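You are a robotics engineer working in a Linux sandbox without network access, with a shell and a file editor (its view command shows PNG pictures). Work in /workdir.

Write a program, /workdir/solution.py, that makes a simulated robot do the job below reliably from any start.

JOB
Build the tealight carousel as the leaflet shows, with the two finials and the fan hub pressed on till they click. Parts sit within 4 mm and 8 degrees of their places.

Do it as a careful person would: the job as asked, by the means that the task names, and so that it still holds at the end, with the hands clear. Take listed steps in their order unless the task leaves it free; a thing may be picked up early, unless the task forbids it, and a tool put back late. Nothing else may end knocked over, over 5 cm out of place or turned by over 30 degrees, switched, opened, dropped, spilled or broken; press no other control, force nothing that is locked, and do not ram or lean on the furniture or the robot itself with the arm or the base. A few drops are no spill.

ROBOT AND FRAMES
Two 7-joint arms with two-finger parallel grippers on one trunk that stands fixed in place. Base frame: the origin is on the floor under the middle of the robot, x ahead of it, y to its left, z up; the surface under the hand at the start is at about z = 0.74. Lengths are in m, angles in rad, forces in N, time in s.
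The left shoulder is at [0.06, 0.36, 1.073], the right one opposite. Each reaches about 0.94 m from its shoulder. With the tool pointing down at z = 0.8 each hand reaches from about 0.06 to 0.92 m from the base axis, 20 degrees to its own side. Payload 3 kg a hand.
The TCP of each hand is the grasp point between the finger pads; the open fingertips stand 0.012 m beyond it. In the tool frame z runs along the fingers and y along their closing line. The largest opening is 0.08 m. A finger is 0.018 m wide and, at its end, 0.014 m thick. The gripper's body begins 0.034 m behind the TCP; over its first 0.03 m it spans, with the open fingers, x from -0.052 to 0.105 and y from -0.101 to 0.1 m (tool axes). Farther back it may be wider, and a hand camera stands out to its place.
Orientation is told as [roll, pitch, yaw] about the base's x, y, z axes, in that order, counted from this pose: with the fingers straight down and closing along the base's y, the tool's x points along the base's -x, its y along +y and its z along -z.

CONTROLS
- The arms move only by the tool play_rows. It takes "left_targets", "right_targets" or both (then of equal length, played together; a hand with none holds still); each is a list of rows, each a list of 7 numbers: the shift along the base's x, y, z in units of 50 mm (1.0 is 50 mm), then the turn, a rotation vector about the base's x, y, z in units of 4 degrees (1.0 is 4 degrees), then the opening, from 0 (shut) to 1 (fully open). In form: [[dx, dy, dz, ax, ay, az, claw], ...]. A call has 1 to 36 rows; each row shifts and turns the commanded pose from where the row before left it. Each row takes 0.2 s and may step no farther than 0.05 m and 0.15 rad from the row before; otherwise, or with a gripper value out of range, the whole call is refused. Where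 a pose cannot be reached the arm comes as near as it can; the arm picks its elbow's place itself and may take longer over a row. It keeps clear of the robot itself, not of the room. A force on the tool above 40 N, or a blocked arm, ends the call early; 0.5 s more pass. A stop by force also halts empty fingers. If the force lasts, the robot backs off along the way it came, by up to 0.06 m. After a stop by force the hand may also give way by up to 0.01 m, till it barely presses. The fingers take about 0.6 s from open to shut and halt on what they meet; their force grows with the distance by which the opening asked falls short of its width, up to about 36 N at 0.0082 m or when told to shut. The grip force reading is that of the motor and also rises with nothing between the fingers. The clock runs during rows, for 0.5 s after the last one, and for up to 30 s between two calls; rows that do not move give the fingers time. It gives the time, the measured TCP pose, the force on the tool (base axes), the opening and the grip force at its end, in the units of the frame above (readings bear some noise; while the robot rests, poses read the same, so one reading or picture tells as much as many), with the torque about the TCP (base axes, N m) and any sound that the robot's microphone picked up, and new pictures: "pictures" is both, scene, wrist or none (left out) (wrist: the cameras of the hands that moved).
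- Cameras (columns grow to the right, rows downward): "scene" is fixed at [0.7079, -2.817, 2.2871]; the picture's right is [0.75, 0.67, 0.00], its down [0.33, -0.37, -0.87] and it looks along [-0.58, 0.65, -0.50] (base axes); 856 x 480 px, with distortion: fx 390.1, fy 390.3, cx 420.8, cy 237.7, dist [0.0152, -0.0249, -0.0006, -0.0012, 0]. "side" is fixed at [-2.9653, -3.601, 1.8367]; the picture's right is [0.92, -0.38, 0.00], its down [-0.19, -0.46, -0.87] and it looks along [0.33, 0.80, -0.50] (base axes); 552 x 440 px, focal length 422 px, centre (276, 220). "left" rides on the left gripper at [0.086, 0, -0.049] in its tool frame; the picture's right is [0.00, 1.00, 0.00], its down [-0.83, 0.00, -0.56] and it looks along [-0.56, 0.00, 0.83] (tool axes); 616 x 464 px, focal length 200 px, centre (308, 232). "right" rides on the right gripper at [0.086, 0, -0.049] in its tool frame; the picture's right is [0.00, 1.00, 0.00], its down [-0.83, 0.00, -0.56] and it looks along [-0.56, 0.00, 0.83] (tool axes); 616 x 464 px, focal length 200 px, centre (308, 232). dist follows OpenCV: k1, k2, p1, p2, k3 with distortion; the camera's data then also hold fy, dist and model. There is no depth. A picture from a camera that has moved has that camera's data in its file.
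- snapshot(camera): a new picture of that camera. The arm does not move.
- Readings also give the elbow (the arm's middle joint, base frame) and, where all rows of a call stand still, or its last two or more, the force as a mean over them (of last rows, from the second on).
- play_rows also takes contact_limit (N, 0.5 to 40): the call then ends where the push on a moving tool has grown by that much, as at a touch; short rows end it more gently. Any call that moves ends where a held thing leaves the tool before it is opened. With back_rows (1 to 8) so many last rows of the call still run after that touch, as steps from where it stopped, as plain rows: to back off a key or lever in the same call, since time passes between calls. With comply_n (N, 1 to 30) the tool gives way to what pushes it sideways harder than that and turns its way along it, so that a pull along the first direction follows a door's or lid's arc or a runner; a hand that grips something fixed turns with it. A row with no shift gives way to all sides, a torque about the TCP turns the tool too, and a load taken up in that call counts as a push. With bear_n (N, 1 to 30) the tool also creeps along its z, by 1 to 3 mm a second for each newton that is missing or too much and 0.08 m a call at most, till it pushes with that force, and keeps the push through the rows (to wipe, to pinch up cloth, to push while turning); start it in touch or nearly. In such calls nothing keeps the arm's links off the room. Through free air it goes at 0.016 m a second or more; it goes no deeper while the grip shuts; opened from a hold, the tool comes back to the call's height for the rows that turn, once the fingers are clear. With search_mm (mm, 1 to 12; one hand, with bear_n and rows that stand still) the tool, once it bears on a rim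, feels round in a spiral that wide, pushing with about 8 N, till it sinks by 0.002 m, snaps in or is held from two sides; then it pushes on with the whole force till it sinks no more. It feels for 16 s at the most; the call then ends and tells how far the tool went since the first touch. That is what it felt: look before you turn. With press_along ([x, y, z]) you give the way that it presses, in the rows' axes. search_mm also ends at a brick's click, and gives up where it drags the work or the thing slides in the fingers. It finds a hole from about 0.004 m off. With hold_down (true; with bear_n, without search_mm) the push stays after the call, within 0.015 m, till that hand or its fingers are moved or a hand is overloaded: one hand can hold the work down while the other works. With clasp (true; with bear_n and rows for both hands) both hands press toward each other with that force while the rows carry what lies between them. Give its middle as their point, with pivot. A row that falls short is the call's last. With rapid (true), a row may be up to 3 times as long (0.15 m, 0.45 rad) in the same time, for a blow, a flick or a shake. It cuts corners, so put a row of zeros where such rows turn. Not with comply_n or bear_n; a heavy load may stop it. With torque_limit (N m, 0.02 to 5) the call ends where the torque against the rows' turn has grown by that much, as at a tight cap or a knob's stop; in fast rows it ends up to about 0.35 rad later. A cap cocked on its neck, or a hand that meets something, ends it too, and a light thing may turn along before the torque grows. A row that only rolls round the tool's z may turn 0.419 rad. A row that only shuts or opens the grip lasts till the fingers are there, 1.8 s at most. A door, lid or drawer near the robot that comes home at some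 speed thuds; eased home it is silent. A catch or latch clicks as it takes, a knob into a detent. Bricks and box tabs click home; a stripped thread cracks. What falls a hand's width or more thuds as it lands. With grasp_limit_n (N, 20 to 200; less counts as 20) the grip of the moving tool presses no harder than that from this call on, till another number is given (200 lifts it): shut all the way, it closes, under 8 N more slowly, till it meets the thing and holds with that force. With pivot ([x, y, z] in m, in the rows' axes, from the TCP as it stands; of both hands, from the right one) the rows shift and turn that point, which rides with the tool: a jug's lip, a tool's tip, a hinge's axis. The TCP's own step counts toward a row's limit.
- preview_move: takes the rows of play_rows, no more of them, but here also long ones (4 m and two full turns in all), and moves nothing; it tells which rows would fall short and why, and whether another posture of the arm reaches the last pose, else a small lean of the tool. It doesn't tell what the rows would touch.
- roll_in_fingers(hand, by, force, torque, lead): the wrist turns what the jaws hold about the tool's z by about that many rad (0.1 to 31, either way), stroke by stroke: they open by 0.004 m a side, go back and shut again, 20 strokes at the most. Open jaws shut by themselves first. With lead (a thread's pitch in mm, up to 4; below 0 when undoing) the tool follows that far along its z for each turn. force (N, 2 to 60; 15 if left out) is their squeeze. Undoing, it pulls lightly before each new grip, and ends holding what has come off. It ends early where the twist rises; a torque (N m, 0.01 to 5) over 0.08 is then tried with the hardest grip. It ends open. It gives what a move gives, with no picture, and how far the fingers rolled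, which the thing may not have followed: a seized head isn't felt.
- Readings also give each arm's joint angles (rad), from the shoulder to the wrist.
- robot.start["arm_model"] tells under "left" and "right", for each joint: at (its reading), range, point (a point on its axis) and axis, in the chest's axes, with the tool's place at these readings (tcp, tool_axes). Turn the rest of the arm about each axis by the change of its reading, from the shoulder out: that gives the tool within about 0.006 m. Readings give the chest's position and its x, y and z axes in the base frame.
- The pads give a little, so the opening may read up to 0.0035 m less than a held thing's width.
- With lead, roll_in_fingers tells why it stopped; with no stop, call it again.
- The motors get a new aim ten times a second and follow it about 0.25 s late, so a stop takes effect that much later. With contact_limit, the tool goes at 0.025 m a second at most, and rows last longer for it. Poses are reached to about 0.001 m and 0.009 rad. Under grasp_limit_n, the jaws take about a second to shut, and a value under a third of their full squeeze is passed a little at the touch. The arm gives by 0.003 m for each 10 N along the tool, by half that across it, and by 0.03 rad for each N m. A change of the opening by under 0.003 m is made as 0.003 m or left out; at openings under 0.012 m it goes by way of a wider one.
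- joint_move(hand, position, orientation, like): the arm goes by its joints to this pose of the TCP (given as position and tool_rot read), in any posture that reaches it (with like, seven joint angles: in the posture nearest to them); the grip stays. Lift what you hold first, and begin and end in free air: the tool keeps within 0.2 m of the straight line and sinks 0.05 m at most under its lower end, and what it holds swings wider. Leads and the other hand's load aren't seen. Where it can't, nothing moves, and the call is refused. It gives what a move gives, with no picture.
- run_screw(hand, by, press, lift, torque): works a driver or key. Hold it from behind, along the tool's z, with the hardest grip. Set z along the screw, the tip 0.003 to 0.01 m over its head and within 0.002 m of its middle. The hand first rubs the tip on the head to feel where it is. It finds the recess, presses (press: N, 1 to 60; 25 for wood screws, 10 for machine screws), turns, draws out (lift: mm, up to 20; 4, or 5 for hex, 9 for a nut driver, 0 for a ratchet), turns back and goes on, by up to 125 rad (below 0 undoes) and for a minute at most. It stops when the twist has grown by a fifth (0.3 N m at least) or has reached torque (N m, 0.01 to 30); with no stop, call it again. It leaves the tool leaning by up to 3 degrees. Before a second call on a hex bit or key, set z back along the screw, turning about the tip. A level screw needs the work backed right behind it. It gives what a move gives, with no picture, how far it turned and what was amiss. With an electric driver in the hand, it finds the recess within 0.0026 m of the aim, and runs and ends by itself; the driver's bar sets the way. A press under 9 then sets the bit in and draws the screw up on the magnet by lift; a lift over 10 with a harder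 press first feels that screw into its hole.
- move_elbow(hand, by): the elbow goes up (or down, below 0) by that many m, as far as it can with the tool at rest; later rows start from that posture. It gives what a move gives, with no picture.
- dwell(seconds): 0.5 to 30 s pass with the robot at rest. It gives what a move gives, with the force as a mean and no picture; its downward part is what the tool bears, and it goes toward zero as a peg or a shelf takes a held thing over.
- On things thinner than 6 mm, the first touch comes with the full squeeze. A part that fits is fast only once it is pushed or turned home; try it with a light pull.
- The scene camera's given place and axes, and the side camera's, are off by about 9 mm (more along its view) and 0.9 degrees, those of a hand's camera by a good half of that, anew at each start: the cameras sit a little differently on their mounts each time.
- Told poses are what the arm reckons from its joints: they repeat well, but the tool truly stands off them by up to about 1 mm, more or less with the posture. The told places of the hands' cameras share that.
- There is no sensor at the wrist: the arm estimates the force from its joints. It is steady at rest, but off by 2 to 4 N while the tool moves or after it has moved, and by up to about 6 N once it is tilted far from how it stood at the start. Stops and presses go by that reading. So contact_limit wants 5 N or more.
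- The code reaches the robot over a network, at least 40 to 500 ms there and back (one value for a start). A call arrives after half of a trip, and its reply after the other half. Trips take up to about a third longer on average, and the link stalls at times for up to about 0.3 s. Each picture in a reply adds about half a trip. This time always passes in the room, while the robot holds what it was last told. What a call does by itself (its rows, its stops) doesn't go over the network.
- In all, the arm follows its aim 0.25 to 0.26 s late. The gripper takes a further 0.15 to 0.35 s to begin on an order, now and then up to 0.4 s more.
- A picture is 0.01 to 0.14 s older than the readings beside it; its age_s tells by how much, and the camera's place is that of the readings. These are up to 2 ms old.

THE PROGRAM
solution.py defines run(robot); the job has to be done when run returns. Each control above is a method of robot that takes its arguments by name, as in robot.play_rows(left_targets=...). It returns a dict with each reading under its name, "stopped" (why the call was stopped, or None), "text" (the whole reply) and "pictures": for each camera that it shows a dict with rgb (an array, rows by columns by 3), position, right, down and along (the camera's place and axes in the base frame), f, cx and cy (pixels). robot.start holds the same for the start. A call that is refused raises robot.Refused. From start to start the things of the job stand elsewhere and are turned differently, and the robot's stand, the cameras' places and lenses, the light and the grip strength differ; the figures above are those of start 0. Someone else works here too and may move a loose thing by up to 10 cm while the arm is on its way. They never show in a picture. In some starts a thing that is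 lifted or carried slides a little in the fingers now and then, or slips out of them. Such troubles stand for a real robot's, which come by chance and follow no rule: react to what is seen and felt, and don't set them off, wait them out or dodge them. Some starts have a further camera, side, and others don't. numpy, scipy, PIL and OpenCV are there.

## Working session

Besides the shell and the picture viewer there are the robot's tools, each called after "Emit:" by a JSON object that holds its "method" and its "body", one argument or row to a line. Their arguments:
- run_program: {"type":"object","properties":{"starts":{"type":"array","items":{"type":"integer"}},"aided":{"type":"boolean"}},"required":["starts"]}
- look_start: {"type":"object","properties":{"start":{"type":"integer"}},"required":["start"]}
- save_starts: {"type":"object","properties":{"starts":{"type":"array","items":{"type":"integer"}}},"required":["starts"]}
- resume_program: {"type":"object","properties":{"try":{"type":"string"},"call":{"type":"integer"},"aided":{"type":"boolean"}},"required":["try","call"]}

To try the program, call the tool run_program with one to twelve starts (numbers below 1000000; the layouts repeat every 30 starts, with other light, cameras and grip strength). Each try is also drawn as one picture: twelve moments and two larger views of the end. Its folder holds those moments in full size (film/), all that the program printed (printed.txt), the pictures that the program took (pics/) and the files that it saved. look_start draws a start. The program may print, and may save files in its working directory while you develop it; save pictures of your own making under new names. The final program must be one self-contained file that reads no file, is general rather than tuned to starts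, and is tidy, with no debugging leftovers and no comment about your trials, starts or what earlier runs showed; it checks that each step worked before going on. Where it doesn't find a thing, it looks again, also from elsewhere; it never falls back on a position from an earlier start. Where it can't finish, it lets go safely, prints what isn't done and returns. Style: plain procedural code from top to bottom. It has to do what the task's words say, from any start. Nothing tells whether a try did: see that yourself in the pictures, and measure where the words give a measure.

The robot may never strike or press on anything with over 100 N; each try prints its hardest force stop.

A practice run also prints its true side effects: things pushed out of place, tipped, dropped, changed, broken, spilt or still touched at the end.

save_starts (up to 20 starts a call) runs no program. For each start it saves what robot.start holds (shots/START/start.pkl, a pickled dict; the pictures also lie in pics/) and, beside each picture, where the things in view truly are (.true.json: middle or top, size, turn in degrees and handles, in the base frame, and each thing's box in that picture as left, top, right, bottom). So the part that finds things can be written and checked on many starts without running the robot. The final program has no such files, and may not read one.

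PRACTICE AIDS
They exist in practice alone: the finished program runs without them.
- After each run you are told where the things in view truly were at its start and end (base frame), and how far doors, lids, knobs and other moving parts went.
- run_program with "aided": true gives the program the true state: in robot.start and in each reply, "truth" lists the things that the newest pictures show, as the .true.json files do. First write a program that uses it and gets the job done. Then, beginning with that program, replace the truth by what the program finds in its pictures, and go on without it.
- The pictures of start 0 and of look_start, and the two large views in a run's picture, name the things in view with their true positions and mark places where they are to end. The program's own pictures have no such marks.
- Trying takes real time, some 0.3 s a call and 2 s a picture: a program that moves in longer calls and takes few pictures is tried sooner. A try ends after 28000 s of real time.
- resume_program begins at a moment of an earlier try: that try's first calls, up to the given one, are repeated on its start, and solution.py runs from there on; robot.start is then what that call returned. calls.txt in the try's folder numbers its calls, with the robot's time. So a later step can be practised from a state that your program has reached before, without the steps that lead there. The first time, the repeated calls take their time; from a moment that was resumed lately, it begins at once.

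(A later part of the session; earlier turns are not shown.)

Emit:
{"method": "run_program", "body": {
  "starts": [84,85,86,87,88,89,90,91,94,99,108,112]
}}

```text
start 84: the program ran to its end; ended at 1006 s after 661 calls; force stops 0; side effects: none; picture: runs/020_start84/film.png
truly, at the start (base frame, m): carousel base middle [0.515, 0.174, 0.75], turned -85.0 degrees; carousel turntable middle [0.637, -0.157, 0.817], turned -85.0 degrees; green wooden tree middle [0.514, -0.103, 0.778], turned -85.0 degrees; green wooden tree middle [0.519, -0.156, 0.778], turned -85.0 degrees; green wooden tree middle [0.524, -0.208, 0.778], turned -85.0 degrees; turned pillar middle [0.652, 0.003, 0.808], turned -85.0 degrees; turned pillar middle [0.657, -0.052, 0.808], turned -85.0 degrees; cross beam middle [0.54, 0.397, 0.772], turned -3.0 degrees; fan vane middle [0.425, 0.5, 0.775], turned 87.0 degrees; fan vane middle [0.473, 0.497, 0.775], turned 87.0 degrees; fan vane middle [0.521, 0.494, 0.775], turned 87.0 degrees; fan vane middle [0.569, 0.492, 0.775], turned 87.0 degrees; fan vane middle [0.617, 0.489, 0.775], turned 87.0 degrees; fan vane middle [0.665, 0.487, 0.775], turned 87.0 degrees; cream tealight middle [0.366, 0.335, 0.759], turned 85.0 degrees; cream tealight middle [0.501, 0.338, 0.766], turned -93.0 degrees
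truly, at the end (base frame, m): carousel base middle [0.515, 0.173, 0.75], turned -85.0 degrees; carousel turntable middle [0.637, -0.157, 0.817], turned -85.0 degrees; green wooden tree middle [0.514, -0.103, 0.778], turned -85.0 degrees; green wooden tree middle [0.519, -0.156, 0.778], turned -85.0 degrees; green wooden tree middle [0.524, -0.208, 0.778], turned -85.0 degrees; turned pillar middle [0.652, 0.003, 0.808], turned -85.0 degrees; turned pillar middle [0.657, -0.052, 0.808], turned -85.0 degrees; cross beam middle [0.54, 0.397, 0.772], turned -3.0 degrees; fan vane middle [0.425, 0.5, 0.775], turned 87.0 degrees; fan vane middle [0.473, 0.497, 0.775], turned 87.0 degrees; fan vane middle [0.521, 0.494, 0.775], turned 87.0 degrees; fan vane middle [0.569, 0.492, 0.775], turned 87.0 degrees; fan vane middle [0.617, 0.489, 0.775], turned 87.0 degrees; fan vane middle [0.665, 0.487, 0.775], turned 87.0 degrees; cream tealight middle [0.392, 0.292, 0.759], turned 80.0 degrees; cream tealight middle [0.455, 0.216, 0.761], turned -118.0 degrees
setback tealight at call 144 shunt
setback tealight at call 162 shunt
setback tealight at call 191 shunt
Not done: tealight, turntable, tree, pillar, beam, finial, hub, vane

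start 85: the program ran to its end; ended at 273 s after 147 calls; force stops 0; side effects: none; picture: runs/020_start85/film.png
truly, at the start (base frame, m): carousel base middle [0.504, 0.103, 0.75], turned -83.0 degrees; carousel turntable middle [0.57, -0.215, 0.817], turned -90.0 degrees; green wooden tree middle [0.453, -0.15, 0.778], turned -90.0 degrees; green wooden tree middle [0.4, -0.318, 0.768], turned 96.0 degrees; green wooden tree middle [0.493, -0.328, 0.768], turned 62.0 degrees; turned pillar middle [0.6, -0.057, 0.808], turned -90.0 degrees; turned pillar middle [0.6, -0.113, 0.808], turned -90.0 degrees; cross beam middle [0.498, 0.349, 0.772], turned 6.0 degrees; fan vane middle [0.37, 0.433, 0.775], turned 96.0 degrees; fan vane middle [0.417, 0.438, 0.775], turned 96.0 degrees; fan vane middle [0.465, 0.442, 0.775], turned 96.0 degrees; fan vane middle [0.513, 0.447, 0.775], turned 96.0 degrees; fan vane middle [0.561, 0.452, 0.775], turned 96.0 degrees; fan vane middle [0.608, 0.456, 0.775], turned 96.0 degrees; cream tealight middle [0.342, 0.301, 0.758], turned -78.0 degrees; cream tealight middle [0.425, 0.275, 0.766], turned 12.0 degrees
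truly, at the end (base frame, m): carousel base middle [0.505, 0.107, 0.75], turned -85.0 degrees; carousel turntable middle [0.57, -0.215, 0.817], turned -90.0 degrees; green wooden tree middle [0.453, -0.15, 0.778], turned -90.0 degrees; green wooden tree middle [0.4, -0.318, 0.768], turned 96.0 degrees; green wooden tree middle [0.493, -0.328, 0.768], turned 62.0 degrees; turned pillar middle [0.6, -0.057, 0.808], turned -90.0 degrees; turned pillar middle [0.6, -0.113, 0.808], turned -90.0 degrees; cross beam middle [0.498, 0.349, 0.772], turned 6.0 degrees; fan vane middle [0.37, 0.433, 0.775], turned 96.0 degrees; fan vane middle [0.417, 0.438, 0.775], turned 96.0 degrees; fan vane middle [0.465, 0.442, 0.775], turned 96.0 degrees; fan vane middle [0.513, 0.447, 0.775], turned 96.0 degrees; fan vane middle [0.561, 0.452, 0.775], turned 96.0 degrees; fan vane middle [0.608, 0.456, 0.775], turned 96.0 degrees; cream tealight middle [0.342, 0.301, 0.758], turned -78.0 degrees; cream tealight middle [0.444, 0.148, 0.761], turned 3.0 degrees
, **options,
                                     pictures=pictures if first + 36 >= len(poses) else "none")
  File "solution.py", line 1480, in call
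    r = (name == "play_rows" and FAULT and FAULT(self.robot, k)) or getattr(self.robot, name)(**k)
                                                                    ~~~~~~~~~~~~~~~~~~~~~~~~~^^^^^
           ~~~~~~~~~~~~^^
Refused: row 6 steps farther than a row can; nothing moved

start 86: the program ran to its end; ended at 1195 s after 663 calls; force stops 0; side effects: none; picture: runs/020_start86/film.png
truly, at the start (base frame, m): carousel base middle [0.538, 0.12, 0.75], turned -94.0 degrees; carousel turntable middle [0.62, -0.215, 0.817], turned -90.0 degrees; green wooden tree middle [0.503, -0.15, 0.778], turned -90.0 degrees; green wooden tree middle [0.465, -0.328, 0.768], turned -10.0 degrees; green wooden tree middle [0.62, -0.321, 0.768], turned -153.0 degrees; turned pillar middle [0.65, -0.057, 0.808], turned -90.0 degrees; turned pillar middle [0.65, -0.113, 0.808], turned -90.0 degrees; cross beam middle [0.541, 0.343, 0.772], turned -2.0 degrees; fan vane middle [0.424, 0.442, 0.775], turned 88.0 degrees; fan vane middle [0.472, 0.441, 0.775], turned 88.0 degrees; fan vane middle [0.52, 0.439, 0.775], turned 88.0 degrees; fan vane middle [0.568, 0.438, 0.775], turned 88.0 degrees; fan vane middle [0.616, 0.437, 0.775], turned 88.0 degrees; fan vane middle [0.664, 0.435, 0.775], turned 88.0 degrees; cream tealight middle [0.369, 0.287, 0.759], turned -95.0 degrees; cream tealight middle [0.504, 0.283, 0.766], turned -92.0 degrees
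truly, at the end (base frame, m): carousel base middle [0.539, 0.12, 0.75], turned -94.0 degrees; carousel turntable middle [0.539, 0.12, 0.819], turned -97.0 degrees; green wooden tree middle [0.558, 0.145, 0.794], turned 101.0 degrees; green wooden tree middle [0.508, 0.124, 0.794], turned 90.0 degrees; green wooden tree middle [0.551, 0.092, 0.794], turned 123.0 degrees; turned pillar middle [0.533, 0.04, 0.81], turned -64.0 degrees; turned pillar middle [0.544, 0.2, 0.81], turned -48.0 degrees; cross beam middle [0.539, 0.12, 0.861], turned -94.0 degrees; fan vane middle [0.595, 0.083, 0.909], turned -34.0 degrees; fan vane middle [0.535, 0.054, 0.909], turned -94.0 degrees; fan vane middle [0.484, 0.157, 0.909], turned 146.0 degrees; fan vane middle [0.544, 0.187, 0.909], turned 86.0 degrees; fan vane middle [0.599, 0.15, 0.908], turned 26.0 degrees; fan vane middle [0.479, 0.091, 0.909], turned -154.0 degrees; cream tealight middle [0.486, 0.171, 0.761], turned -123.0 degrees; cream tealight middle [0.598, 0.163, 0.761], turned -96.0 degrees
setback tealight at call 142 shunt
setback tealight at call 173 shunt
setback hub at call 459 
The carousel is built.

start 87: the program ran to its end; ended at 1135 s after 634 calls; force stops 0; side effects: none; picture: runs/020_start87/film.png
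truly, at the start (base frame, m): carousel base middle [0.618, 0.11, 0.75], turned -90.0 degrees; carousel turntable middle [0.669, -0.204, 0.817], turned -86.0 degrees; green wooden tree middle [0.547, -0.148, 0.778], turned -86.0 degrees; green wooden tree middle [0.576, -0.323, 0.768], turned 84.0 degrees; green wooden tree middle [0.504, -0.326, 0.768], turned -114.0 degrees; turned pillar middle [0.687, -0.044, 0.808], turned -86.0 degrees; turned pillar middle [0.691, -0.1, 0.808], turned -86.0 degrees; cross beam middle [0.588, 0.333, 0.772], turned 0.0 degrees; fan vane middle [0.468, 0.429, 0.775], turned 90.0 degrees; fan vane middle [0.516, 0.429, 0.775], turned 90.0 degrees; fan vane middle [0.564, 0.429, 0.775], turned 90.0 degrees; fan vane middle [0.612, 0.429, 0.775], turned 90.0 degrees; fan vane middle [0.66, 0.429, 0.775], turned 90.0 degrees; fan vane middle [0.708, 0.429, 0.775], turned 90.0 degrees; cream tealight middle [0.44, 0.227, 0.759], turned 178.0 degrees; cream tealight middle [0.549, 0.224, 0.759], turned 180.0 degrees
truly, at the end (base frame, m): carousel base middle [0.619, 0.11, 0.75], turned -90.0 degrees; carousel turntable middle [0.619, 0.109, 0.819], turned -92.0 degrees; green wooden tree middle [0.636, 0.136, 0.794], turned 125.0 degrees; green wooden tree middle [0.633, 0.082, 0.794], turned 9.0 degrees; green wooden tree middle [0.588, 0.111, 0.794], turned -14.0 degrees; turned pillar middle [0.619, 0.03, 0.81], turned -84.0 degrees; turned pillar middle [0.619, 0.189, 0.81], turned -68.0 degrees; cross beam middle [0.619, 0.11, 0.861], turned -90.0 degrees; fan vane middle [0.62, 0.042, 0.909], turned -90.0 degrees; fan vane middle [0.678, 0.076, 0.908], turned -30.0 degrees; fan vane middle [0.677, 0.143, 0.909], turned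 30.0 degrees; fan vane middle [0.619, 0.176, 0.909], turned 90.0 degrees; fan vane middle [0.562, 0.142, 0.909], turned 150.0 degrees; fan vane middle [0.562, 0.075, 0.909], turned -150.0 degrees; cream tealight middle [0.676, 0.061, 0.761], turned 137.0 degrees; cream tealight middle [0.562, 0.157, 0.761], turned 138.0 degrees
setback tealight at call 130 shunt
setback tealight at call 183 shunt
The carousel is built.

start 88: the program ran to its end; ended at 1180 s after 639 calls; force stops 0; side effects: none; picture: runs/020_start88/film.png
truly, at the start (base frame, m): carousel base middle [0.542, 0.15, 0.75], turned -95.0 degrees; carousel turntable middle [0.57, -0.165, 0.817], turned -90.0 degrees; green wooden tree middle [0.516, -0.274, 0.768], turned 97.0 degrees; green wooden tree middle [0.419, -0.269, 0.768], turned 139.0 degrees; green wooden tree middle [0.556, -0.279, 0.768], turned 87.0 degrees; turned pillar middle [0.6, -0.007, 0.808], turned -90.0 degrees; turned pillar middle [0.6, -0.063, 0.808], turned -90.0 degrees; cross beam middle [0.491, 0.4, 0.772], turned 5.0 degrees; fan vane middle [0.364, 0.485, 0.775], turned 95.0 degrees; fan vane middle [0.412, 0.489, 0.775], turned 95.0 degrees; fan vane middle [0.46, 0.493, 0.775], turned 95.0 degrees; fan vane middle [0.507, 0.497, 0.775], turned 95.0 degrees; fan vane middle [0.555, 0.501, 0.775], turned 95.0 degrees; fan vane middle [0.603, 0.505, 0.775], turned 95.0 degrees; cream tealight middle [0.389, 0.294, 0.759], turned 178.0 degrees; cream tealight middle [0.462, 0.336, 0.766], turned -85.0 degrees
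truly, at the end (base frame, m): carousel base middle [0.543, 0.15, 0.75], turned -95.0 degrees; carousel turntable middle [0.543, 0.15, 0.819], turned -95.0 degrees; green wooden tree middle [0.556, 0.122, 0.794], turned -78.0 degrees; green wooden tree middle [0.512, 0.153, 0.794], turned -120.0 degrees; green wooden tree middle [0.561, 0.175, 0.794], turned 111.0 degrees; turned pillar middle [0.55, 0.23, 0.81], turned -80.0 degrees; turned pillar middle [0.536, 0.071, 0.81], turned -80.0 degrees; cross beam middle [0.543, 0.15, 0.861], turned -95.0 degrees; fan vane middle [0.539, 0.083, 0.908], turned -94.0 degrees; fan vane middle [0.599, 0.112, 0.908], turned -34.0 degrees; fan vane middle [0.604, 0.178, 0.909], turned 26.0 degrees; fan vane middle [0.488, 0.187, 0.909], turned 146.0 degrees; fan vane middle [0.549, 0.216, 0.909], turned 86.0 degrees; fan vane middle [0.483, 0.12, 0.909], turned -154.0 degrees; cream tealight middle [0.596, 0.097, 0.761], turned -174.0 degrees; cream tealight middle [0.482, 0.107, 0.761], turned -119.0 degrees
setback tealight at call 154 shunt
setback hub at call 434 
The carousel is built.

start 89: the program ran to its end; ended at 1185 s after 635 calls; force stops 0; side effects: none; picture: runs/020_start89/film.png
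truly, at the start (base frame, m): carousel base middle [0.474, 0.044, 0.75], turned -88.0 degrees; carousel turntable middle [0.57, -0.265, 0.817], turned -90.0 degrees; green wooden tree middle [0.453, -0.2, 0.778], turned -90.0 degrees; green wooden tree middle [0.374, -0.357, 0.768], turned 10.0 degrees; green wooden tree middle [0.531, -0.379, 0.768], turned 125.0 degrees; turned pillar middle [0.6, -0.107, 0.808], turned -90.0 degrees; turned pillar middle [0.6, -0.163, 0.808], turned -90.0 degrees; cross beam middle [0.491, 0.281, 0.772], turned 3.0 degrees; fan vane middle [0.367, 0.371, 0.775], turned 93.0 degrees; fan vane middle [0.415, 0.373, 0.775], turned 93.0 degrees; fan vane middle [0.462, 0.375, 0.775], turned 93.0 degrees; fan vane middle [0.51, 0.378, 0.775], turned 93.0 degrees; fan vane middle [0.558, 0.38, 0.775], turned 93.0 degrees; fan vane middle [0.606, 0.382, 0.775], turned 93.0 degrees; cream tealight middle [0.354, 0.257, 0.766], turned -23.0 degrees; cream tealight middle [0.429, 0.198, 0.766], turned -141.0 degrees
truly, at the end (base frame, m): carousel base middle [0.472, 0.044, 0.75], turned -91.0 degrees; carousel turntable middle [0.472, 0.044, 0.819], turned -92.0 degrees; green wooden tree middle [0.441, 0.045, 0.794], turned -2.0 degrees; green wooden tree middle [0.488, 0.07, 0.794], turned 23.0 degrees; green wooden tree middle [0.486, 0.016, 0.794], turned 45.0 degrees; turned pillar middle [0.473, 0.124, 0.81], turned -46.0 degrees; turned pillar middle [0.471, -0.036, 0.81], turned -63.0 degrees; cross beam middle [0.472, 0.044, 0.861], turned -91.0 degrees; fan vane middle [0.469, -0.023, 0.908], turned -93.0 degrees; fan vane middle [0.476, 0.11, 0.909], turned 87.0 degrees; fan vane middle [0.532, 0.074, 0.909], turned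 27.0 degrees; fan vane middle [0.417, 0.08, 0.909], turned 147.0 degrees; fan vane middle [0.413, 0.013, 0.909], turned -153.0 degrees; fan vane middle [0.529, 0.007, 0.908], turned -33.0 degrees; cream tealight middle [0.415, 0.092, 0.761], turned -46.0 degrees; cream tealight middle [0.528, 0.091, 0.761], turned -137.0 degrees
setback tealight at call 129 
setback tealight at call 183 shunt
The carousel is built.

start 90: the program ran to its end; ended at 1047 s after 604 calls; force stops 0; side effects: none; picture: runs/020_start90/film.png
truly, at the start (base frame, m): carousel base middle [0.631, -0.041, 0.75], turned -84.0 degrees; carousel turntable middle [0.72, -0.365, 0.817], turned -90.0 degrees; green wooden tree middle [0.598, -0.479, 0.768], turned 2.0 degrees; green wooden tree middle [0.603, -0.353, 0.778], turned -90.0 degrees; green wooden tree middle [0.603, -0.406, 0.778], turned -90.0 degrees; turned pillar middle [0.75, -0.207, 0.808], turned -90.0 degrees; turned pillar middle [0.75, -0.263, 0.808], turned -90.0 degrees; cross beam middle [0.645, 0.204, 0.772], turned 1.0 degrees; fan vane middle [0.523, 0.297, 0.775], turned 91.0 degrees; fan vane middle [0.571, 0.298, 0.775], turned 91.0 degrees; fan vane middle [0.619, 0.299, 0.775], turned 91.0 degrees; fan vane middle [0.667, 0.3, 0.775], turned 91.0 degrees; fan vane middle [0.715, 0.301, 0.775], turned 91.0 degrees; fan vane middle [0.763, 0.302, 0.775], turned 91.0 degrees; cream tealight middle [0.521, 0.137, 0.766], turned -14.0 degrees; cream tealight middle [0.583, 0.136, 0.766], turned 160.0 degrees
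truly, at the end (base frame, m): carousel base middle [0.633, -0.041, 0.75], turned -84.0 degrees; carousel turntable middle [0.633, -0.041, 0.819], turned -84.0 degrees; green wooden tree middle [0.602, -0.044, 0.794], turned 113.0 degrees; green wooden tree middle [0.651, -0.067, 0.794], turned -162.0 degrees; green wooden tree middle [0.646, -0.013, 0.794], turned 5.0 degrees; turned pillar middle [0.624, 0.039, 0.81], turned -71.0 degrees; turned pillar middle [0.641, -0.12, 0.81], turned -86.0 degrees; cross beam middle [0.633, -0.041, 0.861], turned -84.0 degrees; fan vane middle [0.693, -0.071, 0.909], turned -26.0 degrees; fan vane middle [0.573, -0.012, 0.909], turned 154.0 degrees; fan vane middle [0.628, 0.025, 0.909], turned 94.0 degrees; fan vane middle [0.688, -0.004, 0.909], turned 34.0 degrees; fan vane middle [0.577, -0.079, 0.909], turned -146.0 degrees; fan vane middle [0.638, -0.108, 0.909], turned -86.0 degrees; cream tealight middle [0.685, 0.012, 0.761], turned -10.0 degrees; cream tealight middle [0.571, 0.0, 0.761], turned 151.0 degrees
setback tealight at call 154 shunt
The carousel is built.

start 91: the program ran to its end; ended at 1412 s after 698 calls; force stops 0; side effects: none; picture: runs/020_start91/film.png
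truly, at the start (base frame, m): carousel base middle [0.694, 0.152, 0.75], turned -89.0 degrees; carousel turntable middle [0.72, -0.165, 0.817], turned -90.0 degrees; green wooden tree middle [0.603, -0.1, 0.778], turned -90.0 degrees; green wooden tree middle [0.603, -0.153, 0.778], turned -90.0 degrees; green wooden tree middle [0.553, -0.267, 0.768], turned -49.0 degrees; turned pillar middle [0.75, -0.007, 0.808], turned -90.0 degrees; turned pillar middle [0.75, -0.063, 0.808], turned -90.0 degrees; cross beam middle [0.638, 0.383, 0.772], turned 0.0 degrees; fan vane middle [0.518, 0.479, 0.775], turned 90.0 degrees; fan vane middle [0.566, 0.479, 0.775], turned 90.0 degrees; fan vane middle [0.614, 0.479, 0.775], turned 90.0 degrees; fan vane middle [0.662, 0.479, 0.775], turned 90.0 degrees; fan vane middle [0.71, 0.479, 0.775], turned 90.0 degrees; fan vane middle [0.758, 0.479, 0.775], turned 90.0 degrees; cream tealight middle [0.495, 0.353, 0.766], turned -175.0 degrees; cream tealight middle [0.607, 0.275, 0.759], turned 0.0 degrees
truly, at the end (base frame, m): carousel base middle [0.695, 0.152, 0.75], turned -89.0 degrees; carousel turntable middle [0.695, 0.152, 0.819], turned -94.0 degrees; green wooden tree middle [0.712, 0.178, 0.794], turned 104.0 degrees; green wooden tree middle [0.709, 0.124, 0.794], turned -4.0 degrees; green wooden tree middle [0.665, 0.153, 0.794], turned 43.0 degrees; turned pillar middle [0.694, 0.232, 0.81], turned -74.0 degrees; turned pillar middle [0.696, 0.072, 0.81], turned -75.0 degrees; cross beam middle [0.695, 0.152, 0.861], turned -89.0 degrees; fan vane middle [0.755, 0.183, 0.909], turned 28.0 degrees; fan vane middle [0.637, 0.12, 0.909], turned -152.0 degrees; fan vane middle [0.752, 0.116, 0.908], turned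 -32.0 degrees; fan vane middle [0.639, 0.187, 0.909], turned 148.0 degrees; fan vane middle [0.698, 0.218, 0.909], turned 88.0 degrees; fan vane middle [0.693, 0.084, 0.908], turned -92.0 degrees; cream tealight middle [0.751, 0.2, 0.761], turned 176.0 degrees; cream tealight middle [0.753, 0.105, 0.761], turned 95.0 degrees
setback tealight at call 155 shunt
setback beam at call 356 
setback hub at call 460 
setback hub at call 492 
The carousel is built.

start 94: the program ran to its end; ended at 1175 s after 653 calls; force stops 0; side effects: none; picture: runs/020_start94/film.png
truly, at the start (base frame, m): carousel base middle [0.648, -0.02, 0.75], turned -87.0 degrees; carousel turntable middle [0.679, -0.366, 0.817], turned -91.0 degrees; green wooden tree middle [0.563, -0.3, 0.778], turned -91.0 degrees; green wooden tree middle [0.562, -0.353, 0.778], turned -91.0 degrees; green wooden tree middle [0.562, -0.406, 0.778], turned -91.0 degrees; turned pillar middle [0.711, -0.208, 0.808], turned -91.0 degrees; turned pillar middle [0.71, -0.264, 0.808], turned -91.0 degrees; cross beam middle [0.588, 0.195, 0.772], turned 1.0 degrees; fan vane middle [0.465, 0.288, 0.775], turned 92.0 degrees; fan vane middle [0.514, 0.289, 0.775], turned 92.0 degrees; fan vane middle [0.561, 0.29, 0.775], turned 92.0 degrees; fan vane middle [0.609, 0.291, 0.775], turned 91.0 degrees; fan vane middle [0.657, 0.293, 0.775], turned 91.0 degrees; fan vane middle [0.705, 0.294, 0.775], turned 91.0 degrees; cream tealight middle [0.42, 0.147, 0.759], turned 90.0 degrees; cream tealight middle [0.555, 0.133, 0.766], turned -89.0 degrees
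truly, at the end (base frame, m): carousel base middle [0.649, -0.02, 0.75], turned -87.0 degrees; carousel turntable middle [0.649, -0.02, 0.819], turned -84.0 degrees; green wooden tree middle [0.667, -0.046, 0.794], turned -162.0 degrees; green wooden tree middle [0.662, 0.008, 0.794], turned 4.0 degrees; green wooden tree middle [0.618, -0.023, 0.794], turned 64.0 degrees; turned pillar middle [0.652, -0.1, 0.81], turned -90.0 degrees; turned pillar middle [0.645, 0.06, 0.81], turned -89.0 degrees; cross beam middle [0.649, -0.02, 0.861], turned -87.0 degrees; fan vane middle [0.71, -0.05, 0.908], turned -26.0 degrees; fan vane middle [0.654, -0.087, 0.908], turned -86.0 degrees; fan vane middle [0.594, -0.059, 0.909], turned -146.0 degrees; fan vane middle [0.644, 0.046, 0.909], turned 94.0 degrees; fan vane middle [0.704, 0.017, 0.909], turned 34.0 degrees; fan vane middle [0.589, 0.008, 0.909], turned 154.0 degrees; cream tealight middle [0.704, 0.03, 0.761], turned 32.0 degrees; cream tealight middle [0.59, 0.025, 0.761], turned -85.0 degrees
setback tealight at call 121 shunt
setback tealight at call 150 shunt
setback tealight at call 205 shunt
The carousel is built.

start 99: the program ran to its end; ended at 1381 s after 605 calls; force stops 0; side effects: none; picture: runs/020_start99/film.png
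truly, at the start (base frame, m): carousel base middle [0.529, 0.051, 0.75], turned -94.0 degrees; carousel turntable middle [0.62, -0.265, 0.817], turned -90.0 degrees; green wooden tree middle [0.503, -0.2, 0.778], turned -90.0 degrees; green wooden tree middle [0.476, -0.354, 0.768], turned 41.0 degrees; green wooden tree middle [0.503, -0.306, 0.778], turned -90.0 degrees; turned pillar middle [0.65, -0.107, 0.808], turned -90.0 degrees; turned pillar middle [0.65, -0.163, 0.808], turned -90.0 degrees; cross beam middle [0.538, 0.283, 0.772], turned 0.0 degrees; fan vane middle [0.418, 0.379, 0.775], turned 90.0 degrees; fan vane middle [0.466, 0.379, 0.775], turned 90.0 degrees; fan vane middle [0.514, 0.379, 0.775], turned 90.0 degrees; fan vane middle [0.562, 0.379, 0.775], turned 90.0 degrees; fan vane middle [0.61, 0.379, 0.775], turned 90.0 degrees; fan vane middle [0.658, 0.379, 0.775], turned 90.0 degrees; cream tealight middle [0.44, 0.208, 0.766], turned 104.0 degrees; cream tealight middle [0.515, 0.186, 0.759], turned -7.0 degrees
truly, at the end (base frame, m): carousel base middle [0.532, 0.051, 0.75], turned -97.0 degrees; carousel turntable middle [0.532, 0.051, 0.819], turned -96.0 degrees; green wooden tree middle [0.545, 0.023, 0.794], turned 172.0 degrees; green wooden tree middle [0.502, 0.054, 0.794], turned -81.0 degrees; green wooden tree middle [0.55, 0.076, 0.794], turned -51.0 degrees; turned pillar middle [0.522, -0.028, 0.81], turned -83.0 degrees; turned pillar middle [0.542, 0.13, 0.81], turned -37.0 degrees; cross beam middle [0.532, 0.051, 0.861], turned -97.0 degrees; fan vane middle [0.586, 0.01, 0.908], turned -37.0 degrees; fan vane middle [0.541, 0.117, 0.909], turned 83.0 degrees; fan vane middle [0.594, 0.076, 0.909], turned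 23.0 degrees; fan vane middle [0.479, 0.091, 0.909], turned 143.0 degrees; fan vane middle [0.471, 0.025, 0.909], turned -157.0 degrees; fan vane middle [0.524, -0.016, 0.908], turned -97.0 degrees; cream tealight middle [0.482, 0.105, 0.761], turned 83.0 degrees; cream tealight middle [0.595, 0.091, 0.761], turned 2.0 degrees
setback tealight at call 155 shunt
The carousel is built.

start 108: the program ran to its end; ended at 409 s after 209 calls; force stops 0; side effects: none; picture: runs/020_start108/film.png
truly, at the start (base frame, m): carousel base middle [0.627, 0.165, 0.75], turned -88.0 degrees; carousel turntable middle [0.67, -0.165, 0.817], turned -90.0 degrees; green wooden tree middle [0.67, -0.271, 0.768], turned 151.0 degrees; green wooden tree middle [0.553, -0.153, 0.778], turned -90.0 degrees; green wooden tree middle [0.528, -0.253, 0.768], turned 103.0 degrees; turned pillar middle [0.7, -0.007, 0.808], turned -90.0 degrees; turned pillar middle [0.7, -0.063, 0.808], turned -90.0 degrees; cross beam middle [0.589, 0.387, 0.772], turned 2.0 degrees; fan vane middle [0.466, 0.479, 0.775], turned 92.0 degrees; fan vane middle [0.514, 0.48, 0.775], turned 92.0 degrees; fan vane middle [0.562, 0.482, 0.775], turned 92.0 degrees; fan vane middle [0.61, 0.484, 0.775], turned 92.0 degrees; fan vane middle [0.658, 0.485, 0.775], turned 92.0 degrees; fan vane middle [0.706, 0.487, 0.775], turned 92.0 degrees; cream tealight middle [0.466, 0.276, 0.759], turned -1.0 degrees; cream tealight middle [0.544, 0.311, 0.766], turned -135.0 degrees
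truly, at the end (base frame, m): carousel base middle [0.627, 0.165, 0.75], turned -88.0 degrees; carousel turntable middle [0.67, -0.165, 0.817], turned -90.0 degrees; green wooden tree middle [0.67, -0.271, 0.768], turned 151.0 degrees; green wooden tree middle [0.553, -0.153, 0.778], turned -90.0 degrees; green wooden tree middle [0.528, -0.253, 0.768], turned 103.0 degrees; turned pillar middle [0.7, -0.007, 0.808], turned -90.0 degrees; turned pillar middle [0.7, -0.063, 0.808], turned -90.0 degrees; cross beam middle [0.589, 0.387, 0.772], turned 2.0 degrees; fan vane middle [0.466, 0.479, 0.775], turned 92.0 degrees; fan vane middle [0.514, 0.48, 0.775], turned 92.0 degrees; fan vane middle [0.562, 0.482, 0.775], turned 92.0 degrees; fan vane middle [0.61, 0.484, 0.775], turned 92.0 degrees; fan vane middle [0.658, 0.485, 0.775], turned 92.0 degrees; fan vane middle [0.706, 0.487, 0.775], turned 92.0 degrees; cream tealight middle [0.569, 0.211, 0.761], turned 68.0 degrees; cream tealight middle [0.682, 0.214, 0.761], turned -148.0 degrees
setback tealight at call 130 shunt
Not done: tealight, turntable, tree, pillar, beam, finial, hub, vane

start 112: the program ran to its end; ended at 1093 s after 609 calls; force stops 0; side effects: none; picture: runs/020_start112/film.png
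truly, at the start (base frame, m): carousel base middle [0.595, 0.171, 0.75], turned -88.0 degrees; carousel turntable middle [0.67, -0.165, 0.817], turned -90.0 degrees; green wooden tree middle [0.579, -0.28, 0.768], turned -139.0 degrees; green wooden tree middle [0.553, -0.153, 0.778], turned -90.0 degrees; green wooden tree middle [0.531, -0.276, 0.768], turned -162.0 degrees; turned pillar middle [0.7, -0.007, 0.808], turned -90.0 degrees; turned pillar middle [0.7, -0.063, 0.808], turned -90.0 degrees; cross beam middle [0.585, 0.408, 0.772], turned -7.0 degrees; fan vane middle [0.478, 0.519, 0.775], turned 83.0 degrees; fan vane middle [0.525, 0.512, 0.775], turned 83.0 degrees; fan vane middle [0.573, 0.506, 0.775], turned 83.0 degrees; fan vane middle [0.621, 0.5, 0.775], turned 83.0 degrees; fan vane middle [0.668, 0.494, 0.775], turned 83.0 degrees; fan vane middle [0.716, 0.488, 0.775], turned 83.0 degrees; cream tealight middle [0.473, 0.361, 0.766], turned -97.0 degrees; cream tealight middle [0.542, 0.352, 0.766], turned -97.0 degrees
truly, at the end (base frame, m): carousel base middle [0.596, 0.171, 0.75], turned -88.0 degrees; carousel turntable middle [0.596, 0.171, 0.819], turned -91.0 degrees; green wooden tree middle [0.611, 0.144, 0.794], turned 129.0 degrees; green wooden tree middle [0.565, 0.172, 0.794], turned -133.0 degrees; turned pillar middle [0.593, 0.251, 0.81], turned -73.0 degrees; turned pillar middle [0.598, 0.091, 0.81], turned -74.0 degrees; cross beam middle [0.596, 0.171, 0.861], turned -88.0 degrees; fan vane middle [0.599, 0.103, 0.908], turned -89.0 degrees; fan vane middle [0.538, 0.202, 0.909], turned 151.0 degrees; fan vane middle [0.595, 0.237, 0.909], turned 91.0 degrees; fan vane middle [0.654, 0.205, 0.908], turned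 31.0 degrees; fan vane middle [0.54, 0.135, 0.909], turned -149.0 degrees; fan vane middle [0.656, 0.138, 0.908], turned -29.0 degrees; cream tealight middle [0.538, 0.216, 0.761], turned -111.0 degrees; cream tealight middle [0.652, 0.22, 0.761], turned -110.0 degrees; cream tealight middle [0.541, 0.121, 0.761], turned -126.0 degrees
setback tealight at call 154 shunt
The carousel is built.
```

```bash
cd /workdir; cat nv.py | head -20; grep -v "^  #\|   spin\|   shown" runs/020_start108/notes.txt | cut -c1-200 | tail -60
```

```text
#!/usr/bin/env python3
# nv.py RUN from to : notes between calls, compact
import sys,re
run,a,b=sys.argv[1],int(sys.argv[2]),int(sys.argv[3]); n=0
for l in open(f'/workdir/runs/{run}/notes.txt'):
    m=re.match(r'  #(\d+)',l)
    if m: n=int(m.group(1))
    if a<=n<=b and not re.match(r'(left|right|chest|the )',l):
        l=re.sub(r'stopped in row (\d+) \(\w+ hand\): the force on the tool changed.*',r'STOP\1',l.rstrip())
        print(l.replace(', ',' ').replace("'",'')[:200])
  cand tealight True [-160.887, 102.7184, -2.206] 89 score 0.73 good 0.77 low -0.7 True
support rack 0.73 [-9.535, -15.532, 0.0, 0.0, 0.0, 2.1055]
survey left 11 {'hub': 1, 'finial': 2, 'tree': 3, 'turntable': 1, 'pillar': 2, 'beam': 1, 'vane': 6, 'tealight': 4}
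CHECKPOINT 65 tealight real 173
choose tealight inf
choose tealight 1.03 left [0.5443, 0.3111, 0.7801, -45.0, 0.0, 0.0] [0.6834, 0.2151, 0.7743, -58.031, 0.0, 0.0]
locate tealight 2 0.86 [-0.3, 0.9, 0.2, 0.0, 0.0, 0.0] [0.5439, 0.312, 0.7588] tilt 0.0
inspect tealight 0.81 [-0.1, -0.1, -1.0, -0.1, -0.7, -0.0]
locate base 2 0.75 [-0.6, 0.3, 0.1, 0.0, 0.0, 0.2] [0.627, 0.1652, 0.7599] tilt 0.0
inspect tealight 0.76 [-0.1, 0.2, -0.3, -0.2, -1.0, -0.0]
locate base 3 0.71 [-0.0, 0.1, 0.0, 0.0, 0.0, 0.0] [0.627, 0.1653, 0.7599] tilt 0.0
over [-0.0, -0.1, 9.7, -0.1, 0.0, -0.1]
inserted tealight [0.2582, -0.1583, 2.0109]
locate tealight 1 0.56 [-0.9, -0.6, 1.7, 0.0, 0.0, 0.0] [0.6816, 0.2151, 0.7546] tilt 0.0
CHECKPOINT 89 tealight real 211
choose tealight inf
choose tealight 0.99 left [0.6184, 0.3339, 0.78, -45.0, 0.0, 0.0] [0.5715, 0.1149, 0.7744, -72.7795, 0.0, 0.0]
locate tealight 2 0.89 [-0.3, 0.6, 0.4, 0.0, 0.0, 0.0] [0.6181, 0.3345, 0.7589] tilt 0.0
inspect tealight 0.75 [-0.0, 0.4, -0.5, -0.4, -0.8, 0.1]
locate base 2 0.96 [0.6, 0.6, -0.1, 0.0, 0.0, -0.4] [0.6276, 0.1659, 0.7598] tilt 0.0
inspect tealight 0.68 [-0.1, -0.2, -0.4, 0.5, -0.7, -0.0]
locate base 3 0.93 [-0.1, -0.1, 0.3, 0.0, 0.0, 0.1] [0.6275, 0.1657, 0.7601] tilt 0.0
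over [0.6, -0.2, 9.7, 0.2, 0.1, -0.1]
inserted tealight [1.017, -0.2825, 1.6578]
locate tealight 1 0.71 [1.4, -0.4, 0.5, 0.0, 0.0, 0.0] [0.5731, 0.1152, 0.7536] tilt 0.0
CHECKPOINT 113 tealight real 237
choose tealight inf
choose tealight inf
choose tealight inf
choose tealight 4.19 left [0.4658, 0.2635, 0.7642, -80.9988, 48.9055, 11.4534] [0.5394, -0.1024, 0.783, -89.7486, -25.0, 0.0]
locate tealight 2 0.9 [0.2, -0.6, 1.4, -0.6, 0.9, -0.8] [0.4667, 0.2821, 0.7594] tilt 88.9
inspect tealight 0.94 [1.1, 0.3, 0.0, -0.1, 2.5, 0.1]
SAY setback tealight at call 130 shunt
  cand tealight False [-87.3579, -269.7006, 13.5543] 0 score 0.77 good 0.90 low 18.9 True
searched [0.5393, -0.1079, 0.778] 4 {'hub': 1, 'finial': 2, 'tree': 3, 'turntable': 1, 'pillar': 2, 'beam': 1, 'vane': 6, 'tealight': 4}
CHECKPOINT 143 tealight real 271
choose tealight inf
choose tealight 1.32 left [0.5396, -0.1039, 0.7801, -90.0, 0.0, 0.0] [0.5685, 0.212, 0.7746, -58.0724, 0.0, 0.0]
locate tealight 2 0.94 [-0.6, 0.9, 0.5, 0.0, 0.0, 0.0] [0.539, -0.1031, 0.7591] tilt 0.0
inspect tealight 0.85 [0.6, 0.0, -0.2, 0.4, 2.0, 0.0]
locate base 2 0.87 [-0.1, -0.9, -0.1, 0.0, 0.0, 0.2] [0.6274, 0.1648, 0.76] tilt 0.0
inspect tealight 0.88 [-0.2, 0.2, 0.1, -0.4, -0.2, 0.0]
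locate base 3 0.82 [0.2, -0.1, 0.2, 0.0, 0.0, 0.1] [0.6276, 0.1647, 0.7602] tilt 0.0
over [0.0, 0.5, 10.1, -0.1, -0.1, -0.0]
inserted tealight [0.7383, -0.3549, 0.5718]
CHECKPOINT 169 tealight real 298
choose tealight inf
choose tealight inf
  cand tealight False [101.4491, 118.699, -4.8344] 0 score 0.80 good 0.77 low 0.6 True
searched [0.7293, 0.2836, 0.7557] 4 {'hub': 1, 'finial': 2, 'tree': 3, 'turntable': 1, 'pillar': 2, 'beam': 1, 'vane': 6, 'tealight': 4}
CHECKPOINT 181 tealight real 316
choose tealight inf
choose tealight inf
  cand tealight False [101.4853, 118.8565, -4.5961] 0 score 0.80 good 0.81 low 0.8 True
searched [0.729, 0.2834, 0.7553] 4 {'hub': 1, 'finial': 2, 'tree': 3, 'turntable': 1, 'pillar': 2, 'beam': 1, 'vane': 6, 'tealight': 4}
CHECKPOINT 194 tealight real 332
choose tealight inf
choose tealight inf
  cand tealight False [101.5726, 118.7662, -4.7672] 0 score 0.80 good 0.81 low 0.7 True
searched [0.7291, 0.2836, 0.7556] 4 {'hub': 1, 'finial': 2, 'tree': 3, 'turntable': 1, 'pillar': 2, 'beam': 1, 'vane': 6, 'tealight': 4}
```

```bash
cd /workdir && tail -45 runs/020_start85/notes.txt | cut -c1-230
```

```text
  #138 p l 2  t=260.6 [0.4431, 0.1483, 0.8045] [-0.1, 1.6, -69.1] F [0.2, 1.0, -1.0] w 0.0504 0.0    PIC39
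   shown 151 0.47
locate tealight 1 0.65 [1.0, -0.3, -0.1, 0.0, 0.0, 0.0] [0.4441, 0.1487, 0.7527] tilt 0.0
   shown 150 0.65
CHECKPOINT 138 tealight real 250
choose tealight 2.49 left [0.3312, 0.2994, 0.7679, -153.4599, 45.6124, 15.8869] [0.5675, 0.0652, 0.7743, -68.9592, 0.0, 0.0]
  #142 p l 24  t=268.2 [0.2737, 0.1709, 0.7826] [16.2, 45.6, -153.3] F [0.4, 2.7, 0.8] w 0.0504 0.2    
  #143 p l 2  t=269.1 [0.2739, 0.1707, 0.7827] [16.1, 45.6, -153.4] F [0.6, 2.7, 0.8] w 0.0504 0.1    PIC40
  #145 p l 10  t=272.0 [0.371, 0.2752, 0.8178] [16.1, 45.6, -153.4] F [0.6, 1.4, -0.9] w 0.0504 0.0    
  #146 p l 2  t=272.9 [0.3709, 0.275, 0.8178] [16.1, 45.6, -153.4] F [0.6, 1.4, -0.8] w 0.0504 0.1    PIC41
locate tealight 2 0.76 [1.2, 0.3, 0.9, -0.1, -0.6, 1.0] [0.3482, 0.301, 0.7543] tilt 48.3
   shown 280 0.76
   shown 63 0.98
  refused play_rows row 6 steps farther than a row can; nothing moved
Traceback (most recent call last):
  File "solution.py", line 1517, in run
    plain_run(Spy(robot))
    ~~~~~~~~~^^^^^^^^^^^^
  File "solution.py", line 1458, in run
    build()
    ~~~~~^^
  File "solution.py", line 1448, in build
    if not carry_over(hand, thing, grasp, target):
           ~~~~~~~~~~^^^^^^^^^^^^^^^^^^^^^^^^^^^^
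  File "solution.py", line 1395, in carry_over
    if not pick(hand, thing, grasp):
           ~~~~^^^^^^^^^^^^^^^^^^^^
  File "solution.py", line 1290, in pick
    if not travel(hand, raised(tool, 0.03)) or move(hand, tool, stride=0.005, contact_limit=7)["stopped"]:
           ~~~~~~^^^^^^^^^^^^^^^^^^^^^^^^^^
  File "solution.py", line 788, in travel
    reply = play(hand, lowest_way(hand, goal))
  File "solution.py", line 619, in play
    reply = STATE["robot"].play_rows(**{hand + "_targets": rows_along(hand, part)}, **options,
  File "solution.py", line 1480, in call
    r = (name == "play_rows" and FAULT and FAULT(self.robot, k)) or getattr(self.robot, name)(**k)
                                                                    ~~~~~~~~~~~~~~~~~~~~~~~~~^^^^^
Refused: row 6 steps farther than a row can; nothing moved
```

```bash
cd /workdir && cat rs.py; grep -v "^  #\|   spin\|   shown" runs/020_start84/notes.txt | cut -c1-200 | sed -n '/CHECKPOINT 6/,$p' | grep -v "locate base\|inspect\|over\|inserted" | head -70; python3 rs.py 020_start108 181 1.0
```

```text
#!/usr/bin/env python3
# rs.py RUN call : the search views nearest to a call, with all known things outlined
from rv import *
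run,call=sys.argv[1],int(sys.argv[2]); st,rs=load(run); sc=float(sys.argv[3]) if len(sys.argv)>3 else 1.2
sh=min((s for s in st['shots'] if s['tag'] in('search','survey') and s['views']),key=lambda s:abs(s['call']-call))
views,_=setup(sh,rs); ims=[]
for v in views:
    im=np.clip(v['rgb'][...,::-1]*170/v['white'].mean(),0,255).astype('u1'); im=cv2.resize(im,None,fx=sc,fy=sc,interpolation=cv2.INTER_CUBIC)
    for t in STATE['things']:
        if t['kind'] in KIT and np.abs(project(v,middle_of(t))-v['centre']).max()<330:
            for o in outlines(v,PARTS[t['kind']],t['pose']):
                for u in o[2]: cv2.circle(im,tuple(((u+.5)*sc-.5).round().astype(int).clip(-9,9999).tolist()),0,(0,255,255) if t['host'] else (255,0,255),-1)
    h,w=im.shape[:2]; ims.append(im[::-1,::-1][int(h*.28):,int(w*.1):int(w*.9)].copy())
print(sh['call']); mont(ims,'v/r.png',2)
CHECKPOINT 65 tealight real 191
choose tealight 1.63 left [0.7515, 0.4489, 0.7623, -45.0, 0.0, 0.0] [0.5776, 0.1311, 0.7742, -69.6292, 0.0, 0.0]
locate tealight 2 0.76 [-0.1, -0.0, -0.9, 0.0, 0.0, 0.0] [0.7514, 0.4489, 0.7399] tilt 0.0
CHECKPOINT 89 tealight real 215
choose tealight 0.99 left [0.5019, 0.3388, 0.7797, -45.0, 0.0, 0.0] [0.4539, 0.2164, 0.7745, -69.7715, 0.0, 0.0]
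locate tealight 2 0.77 [-0.3, 0.5, 0.1, 0.0, 0.0, 0.0] [0.5016, 0.3393, 0.7583] tilt 0.0
CHECKPOINT 113 tealight real 237
choose tealight 0.99 left [0.5717, 0.335, 0.7801, -45.0, 0.0, 0.0] [0.5688, 0.2269, 0.7745, -54.7332, 0.0, 0.0]
locate tealight 2 0.79 [-0.1, 0.3, -0.6, 0.0, 0.0, 0.0] [0.5715, 0.3354, 0.758] tilt 0.0
CHECKPOINT 137 tealight real 255
choose tealight inf
choose tealight 4.8 left [0.3591, 0.3359, 0.7615, -185.8229, 45.8932, 0.0] [0.4932, -0.0285, 0.7775, -45.8229, -30.0, -0.0]
  preview left hand would fall short: row 25, 26, 27, 28, 29, 30 (row 25: the arm would meet the robot's body; short by 0.007 m and 0.087 rad; no clear posture reaches the last pose from here; it does
choose tealight 4.85 right [0.3591, 0.3359, 0.7615, 174.1771, 45.8932, 0.0] [0.4581, -0.1933, 0.7775, 74.1771, -30.0, -0.0]
  preview right hand would fall short: row 20, 21, 22, 23, 24, 25, 26, 27, 28, 29, 30 (row 20: the arm would meet the other arm; short by 0.063 m and 0.209 rad; no clear posture reaches the last pose 
  preview right hand would fall short: row 21, 22, 23, 24, 25, 26, 27, 28, 29, 30 (row 21: the arm would meet the other arm; short by 0.032 m and 0.105 rad; another posture of the arm reaches the last
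SAY setback tealight at call 144 shunt
  cand tealight True [-157.2822, 162.3944, -1.8398] 92 score 0.75 good 0.92 low 0.1 True
searched [0.3586, 0.336, 0.7585] 4 {'hub': 1, 'finial': 2, 'tree': 3, 'turntable': 1, 'pillar': 2, 'beam': 1, 'vane': 6, 'tealight': 4}
CHECKPOINT 156 tealight real 278
choose tealight inf
choose tealight 5.28 right [0.3597, 0.3359, 0.7618, 174.4384, 31.753, 0.0] [0.4584, -0.1923, 0.7808, 74.4384, -30.0, -0.0]
  preview right hand would fall short: row 21, 22, 23, 24, 25, 26, 27, 28, 29, 30 (row 21: the arm would meet the other arm; short by 0.019 m and 0.0 rad; no clear posture reaches the last pose from h
  preview right hand would fall short: row 21, 22 (row 21: the arm would meet the other arm; short by 0.012 m and 0.035 rad; another posture of the arm reaches the last pose)
SAY setback tealight at call 162 shunt
  cand tealight True [-157.0952, 162.4812, -2.126] 91 score 0.75 good 0.91 low -0.2 True
searched [0.3585, 0.336, 0.7581] 4 {'hub': 1, 'finial': 2, 'tree': 3, 'turntable': 1, 'pillar': 2, 'beam': 1, 'vane': 6, 'tealight': 4}
CHECKPOINT 174 tealight real 304
choose tealight inf
choose tealight 5.21 left [0.3588, 0.336, 0.7643, -5.6159, -26.286, 0.0] [0.5164, 0.1723, 0.7851, -65.6159, 35.0, -0.0]
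locate tealight 2 0.91 [-1.3, 0.3, 0.3, -0.3, 0.8, 0.3] [0.3723, 0.3348, 0.7591] tilt 90.5
SAY setback tealight at call 191 shunt
  preview left hand would fall short: row 1, 2, 3, 4, 5, 6, 7, 8, 9, 10, 11, 12, 13, 14, 15, 16, 17, 18, 19, 20, 21, 22, 23, 24, 25, 26, 27, 28, 29, 30 (row 1: the arm would meet the robot's body; sho
  preview left hand would fall short: row 1, 2, 3, 4, 5 (row 1: the arm would meet the robot's body; short by 0.008 m and 0.0 rad; another posture of the arm reaches the last pose)
  preview left hand would fall short: row 1, 2, 3, 4, 5 (row 1: the arm would meet the robot's body; short by 0.008 m and 0.0 rad; another posture of the arm reaches the last pose)
  preview left hand would fall short: row 1, 2, 3, 4, 5 (row 1: the arm would meet the robot's body; short by 0.008 m and 0.0 rad; another posture of the arm reaches the last pose)
searched [0.3909, 0.3007, 0.7783] 0 {'hub': 1, 'finial': 2, 'tree': 3, 'turntable': 1, 'pillar': 2, 'beam': 1, 'vane': 6, 'tealight': 3}
  preview left hand would fall short: row 1, 2, 3, 4, 5 (row 1: the arm would meet the robot's body; short by 0.008 m and 0.0 rad; another posture of the arm reaches the last pose)
  preview left hand would fall short: row 1, 2, 3, 4, 5 (row 1: the arm would meet the robot's body; short by 0.008 m and 0.0 rad; another posture of the arm reaches the last pose)
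  preview left hand would fall short: row 1, 2, 3, 4, 5 (row 1: the arm would meet the robot's body; short by 0.008 m and 0.0 rad; another posture of the arm reaches the last pose)
  preview left hand would fall short: row 1, 2, 3, 4, 5 (row 1: the arm would meet the robot's body; short by 0.008 m and 0.0 rad; another posture of the arm reaches the last pose)
searched [0.3758, 0.3936, 0.76] 0 {'hub': 1, 'finial': 2, 'tree': 3, 'turntable': 1, 'pillar': 2, 'beam': 1, 'vane': 6, 'tealight': 3}
  preview left hand would fall short: row 1, 2, 3, 4, 5, 6, 7, 8, 9, 10, 11, 12, 13, 14, 15, 16, 17, 18, 19, 20, 21, 22, 23, 24, 25, 26, 27, 28, 29, 30 (row 1: the arm would meet the robot's body; sho
  preview left hand would fall short: row 1, 2, 3, 4, 5 (row 1: the arm would meet the robot's body; short by 0.008 m and 0.0 rad; another posture of the arm reaches the last pose)
  preview left hand would fall short: row 1, 2, 3, 4, 5 (row 1: the arm would meet the robot's body; short by 0.008 m and 0.0 rad; another posture of the arm reaches the last pose)
  preview left hand would fall short: row 1, 2, 3, 4, 5 (row 1: the arm would meet the robot's body; short by 0.008 m and 0.0 rad; another posture of the arm reaches the last pose)
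searched [0.3758, 0.1736, 0.76] 0 {'hub': 1, 'finial': 2, 'tree': 3, 'turntable': 1, 'pillar': 2, 'beam': 1, 'vane': 6, 'tealight': 3}
  preview left hand would fall short: row 1, 2, 3, 4, 5 (row 1: the arm would meet the robot's body; short by 0.008 m and 0.0 rad; another posture of the arm reaches the last pose)
  preview left hand would fall short: row 1, 2, 3, 4, 5 (row 1: the arm would meet the robot's body; short by 0.008 m and 0.0 rad; another posture of the arm reaches the last pose)
  preview left hand would fall short: row 1, 2, 3, 4, 5 (row 1: the arm would meet the robot's body; short by 0.008 m and 0.0 rad; another posture of the arm reaches the last pose)
  preview left hand would fall short: row 1, 2, 3, 4, 5 (row 1: the arm would meet the robot's body; short by 0.008 m and 0.0 rad; another posture of the arm reaches the last pose)
searched [0.5958, 0.3936, 0.76] 0 {'hub': 1, 'finial': 2, 'tree': 3, 'turntable': 1, 'pillar': 2, 'beam': 1, 'vane': 6, 'tealight': 3}
  preview left hand would fall short: row 1, 2, 3, 4, 5, 6, 7, 8, 9, 10, 11, 12, 13, 14, 15, 16, 17, 18, 19, 20, 21, 22, 23, 24, 25, 26, 27, 28, 29, 30 (row 1: the arm would meet the robot's body; sho
  preview left hand would fall short: row 1, 2, 3, 4, 5 (row 1: the arm would meet the robot's body; short by 0.008 m and 0.0 rad; another posture of the arm reaches the last pose)
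  preview left hand would fall short: row 1, 2, 3, 4, 5 (row 1: the arm would meet the robot's body; short by 0.008 m and 0.0 rad; another posture of the arm reaches the last pose)
  preview left hand would fall short: row 1, 2, 3, 4, 5 (row 1: the arm would meet the robot's body; short by 0.008 m and 0.0 rad; another posture of the arm reaches the last pose)
searched [0.5958, 0.1736, 0.76] 0 {'hub': 1, 'finial': 2, 'tree': 3, 'turntable': 1, 'pillar': 2, 'beam': 1, 'vane': 6, 'tealight': 3}
  preview left hand would fall short: row 1, 2, 3, 4, 5 (row 1: the arm would meet the robot's body; short by 0.008 m and 0.0 rad; another posture of the arm reaches the last pose)
  preview left hand would fall short: row 1, 2, 3, 4, 5 (row 1: the arm would meet the robot's body; short by 0.008 m and 0.0 rad; another posture of the arm reaches the last pose)
  preview left hand would fall short: row 1, 2, 3, 4, 5 (row 1: the arm would meet the robot's body; short by 0.008 m and 0.0 rad; another posture of the arm reaches the last pose)
  preview left hand would fall short: row 1, 2, 3, 4, 5 (row 1: the arm would meet the robot's body; short by 0.008 m and 0.0 rad; another posture of the arm reaches the last pose)
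searched [0.3758, 0.6136, 0.76] 0 {'hub': 1, 'finial': 2, 'tree': 3, 'turntable': 1, 'pillar': 2, 'beam': 1, 'vane': 6, 'tealight': 3}
searched [0.3758, -0.0464, 0.76] 4 {'hub': 1, 'finial': 2, 'tree': 3, 'turntable': 1, 'pillar': 2, 'beam': 1, 'vane': 6, 'tealight': 3}
  preview left hand would fall short: row 1, 2, 3, 4, 5 (row 1: the arm would meet the robot's body; short by 0.017 m and 0.0 rad; another posture of the arm reaches the last pose)
  preview left hand would fall short: row 1, 2, 3, 4, 5 (row 1: the arm would meet the robot's body; short by 0.017 m and 0.0 rad; another posture of the arm reaches the last pose)
  preview left hand would fall short: row 1, 2, 3, 4, 5 (row 1: the arm would meet the robot's body; short by 0.017 m and 0.0 rad; another posture of the arm reaches the last pose)
  preview left hand would fall short: row 1, 2, 3, 4, 5 (row 1: the arm would meet the robot's body; short by 0.017 m and 0.0 rad; another posture of the arm reaches the last pose)
searched [0.5958, 0.6136, 0.76] 0 {'hub': 1, 'finial': 2, 'tree': 3, 'turntable': 1, 'pillar': 2, 'beam': 1, 'vane': 6, 'tealight': 3}
searched [0.5958, -0.0464, 0.76] 4 {'hub': 1, 'finial': 2, 'tree': 3, 'turntable': 1, 'pillar': 2, 'beam': 1, 'vane': 6, 'tealight': 3}
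searched [0.3758, -0.2664, 0.76] 4 {'hub': 1, 'finial': 2, 'tree': 3, 'turntable': 1, 'pillar': 2, 'beam': 1, 'vane': 6, 'tealight': 3}
181
```

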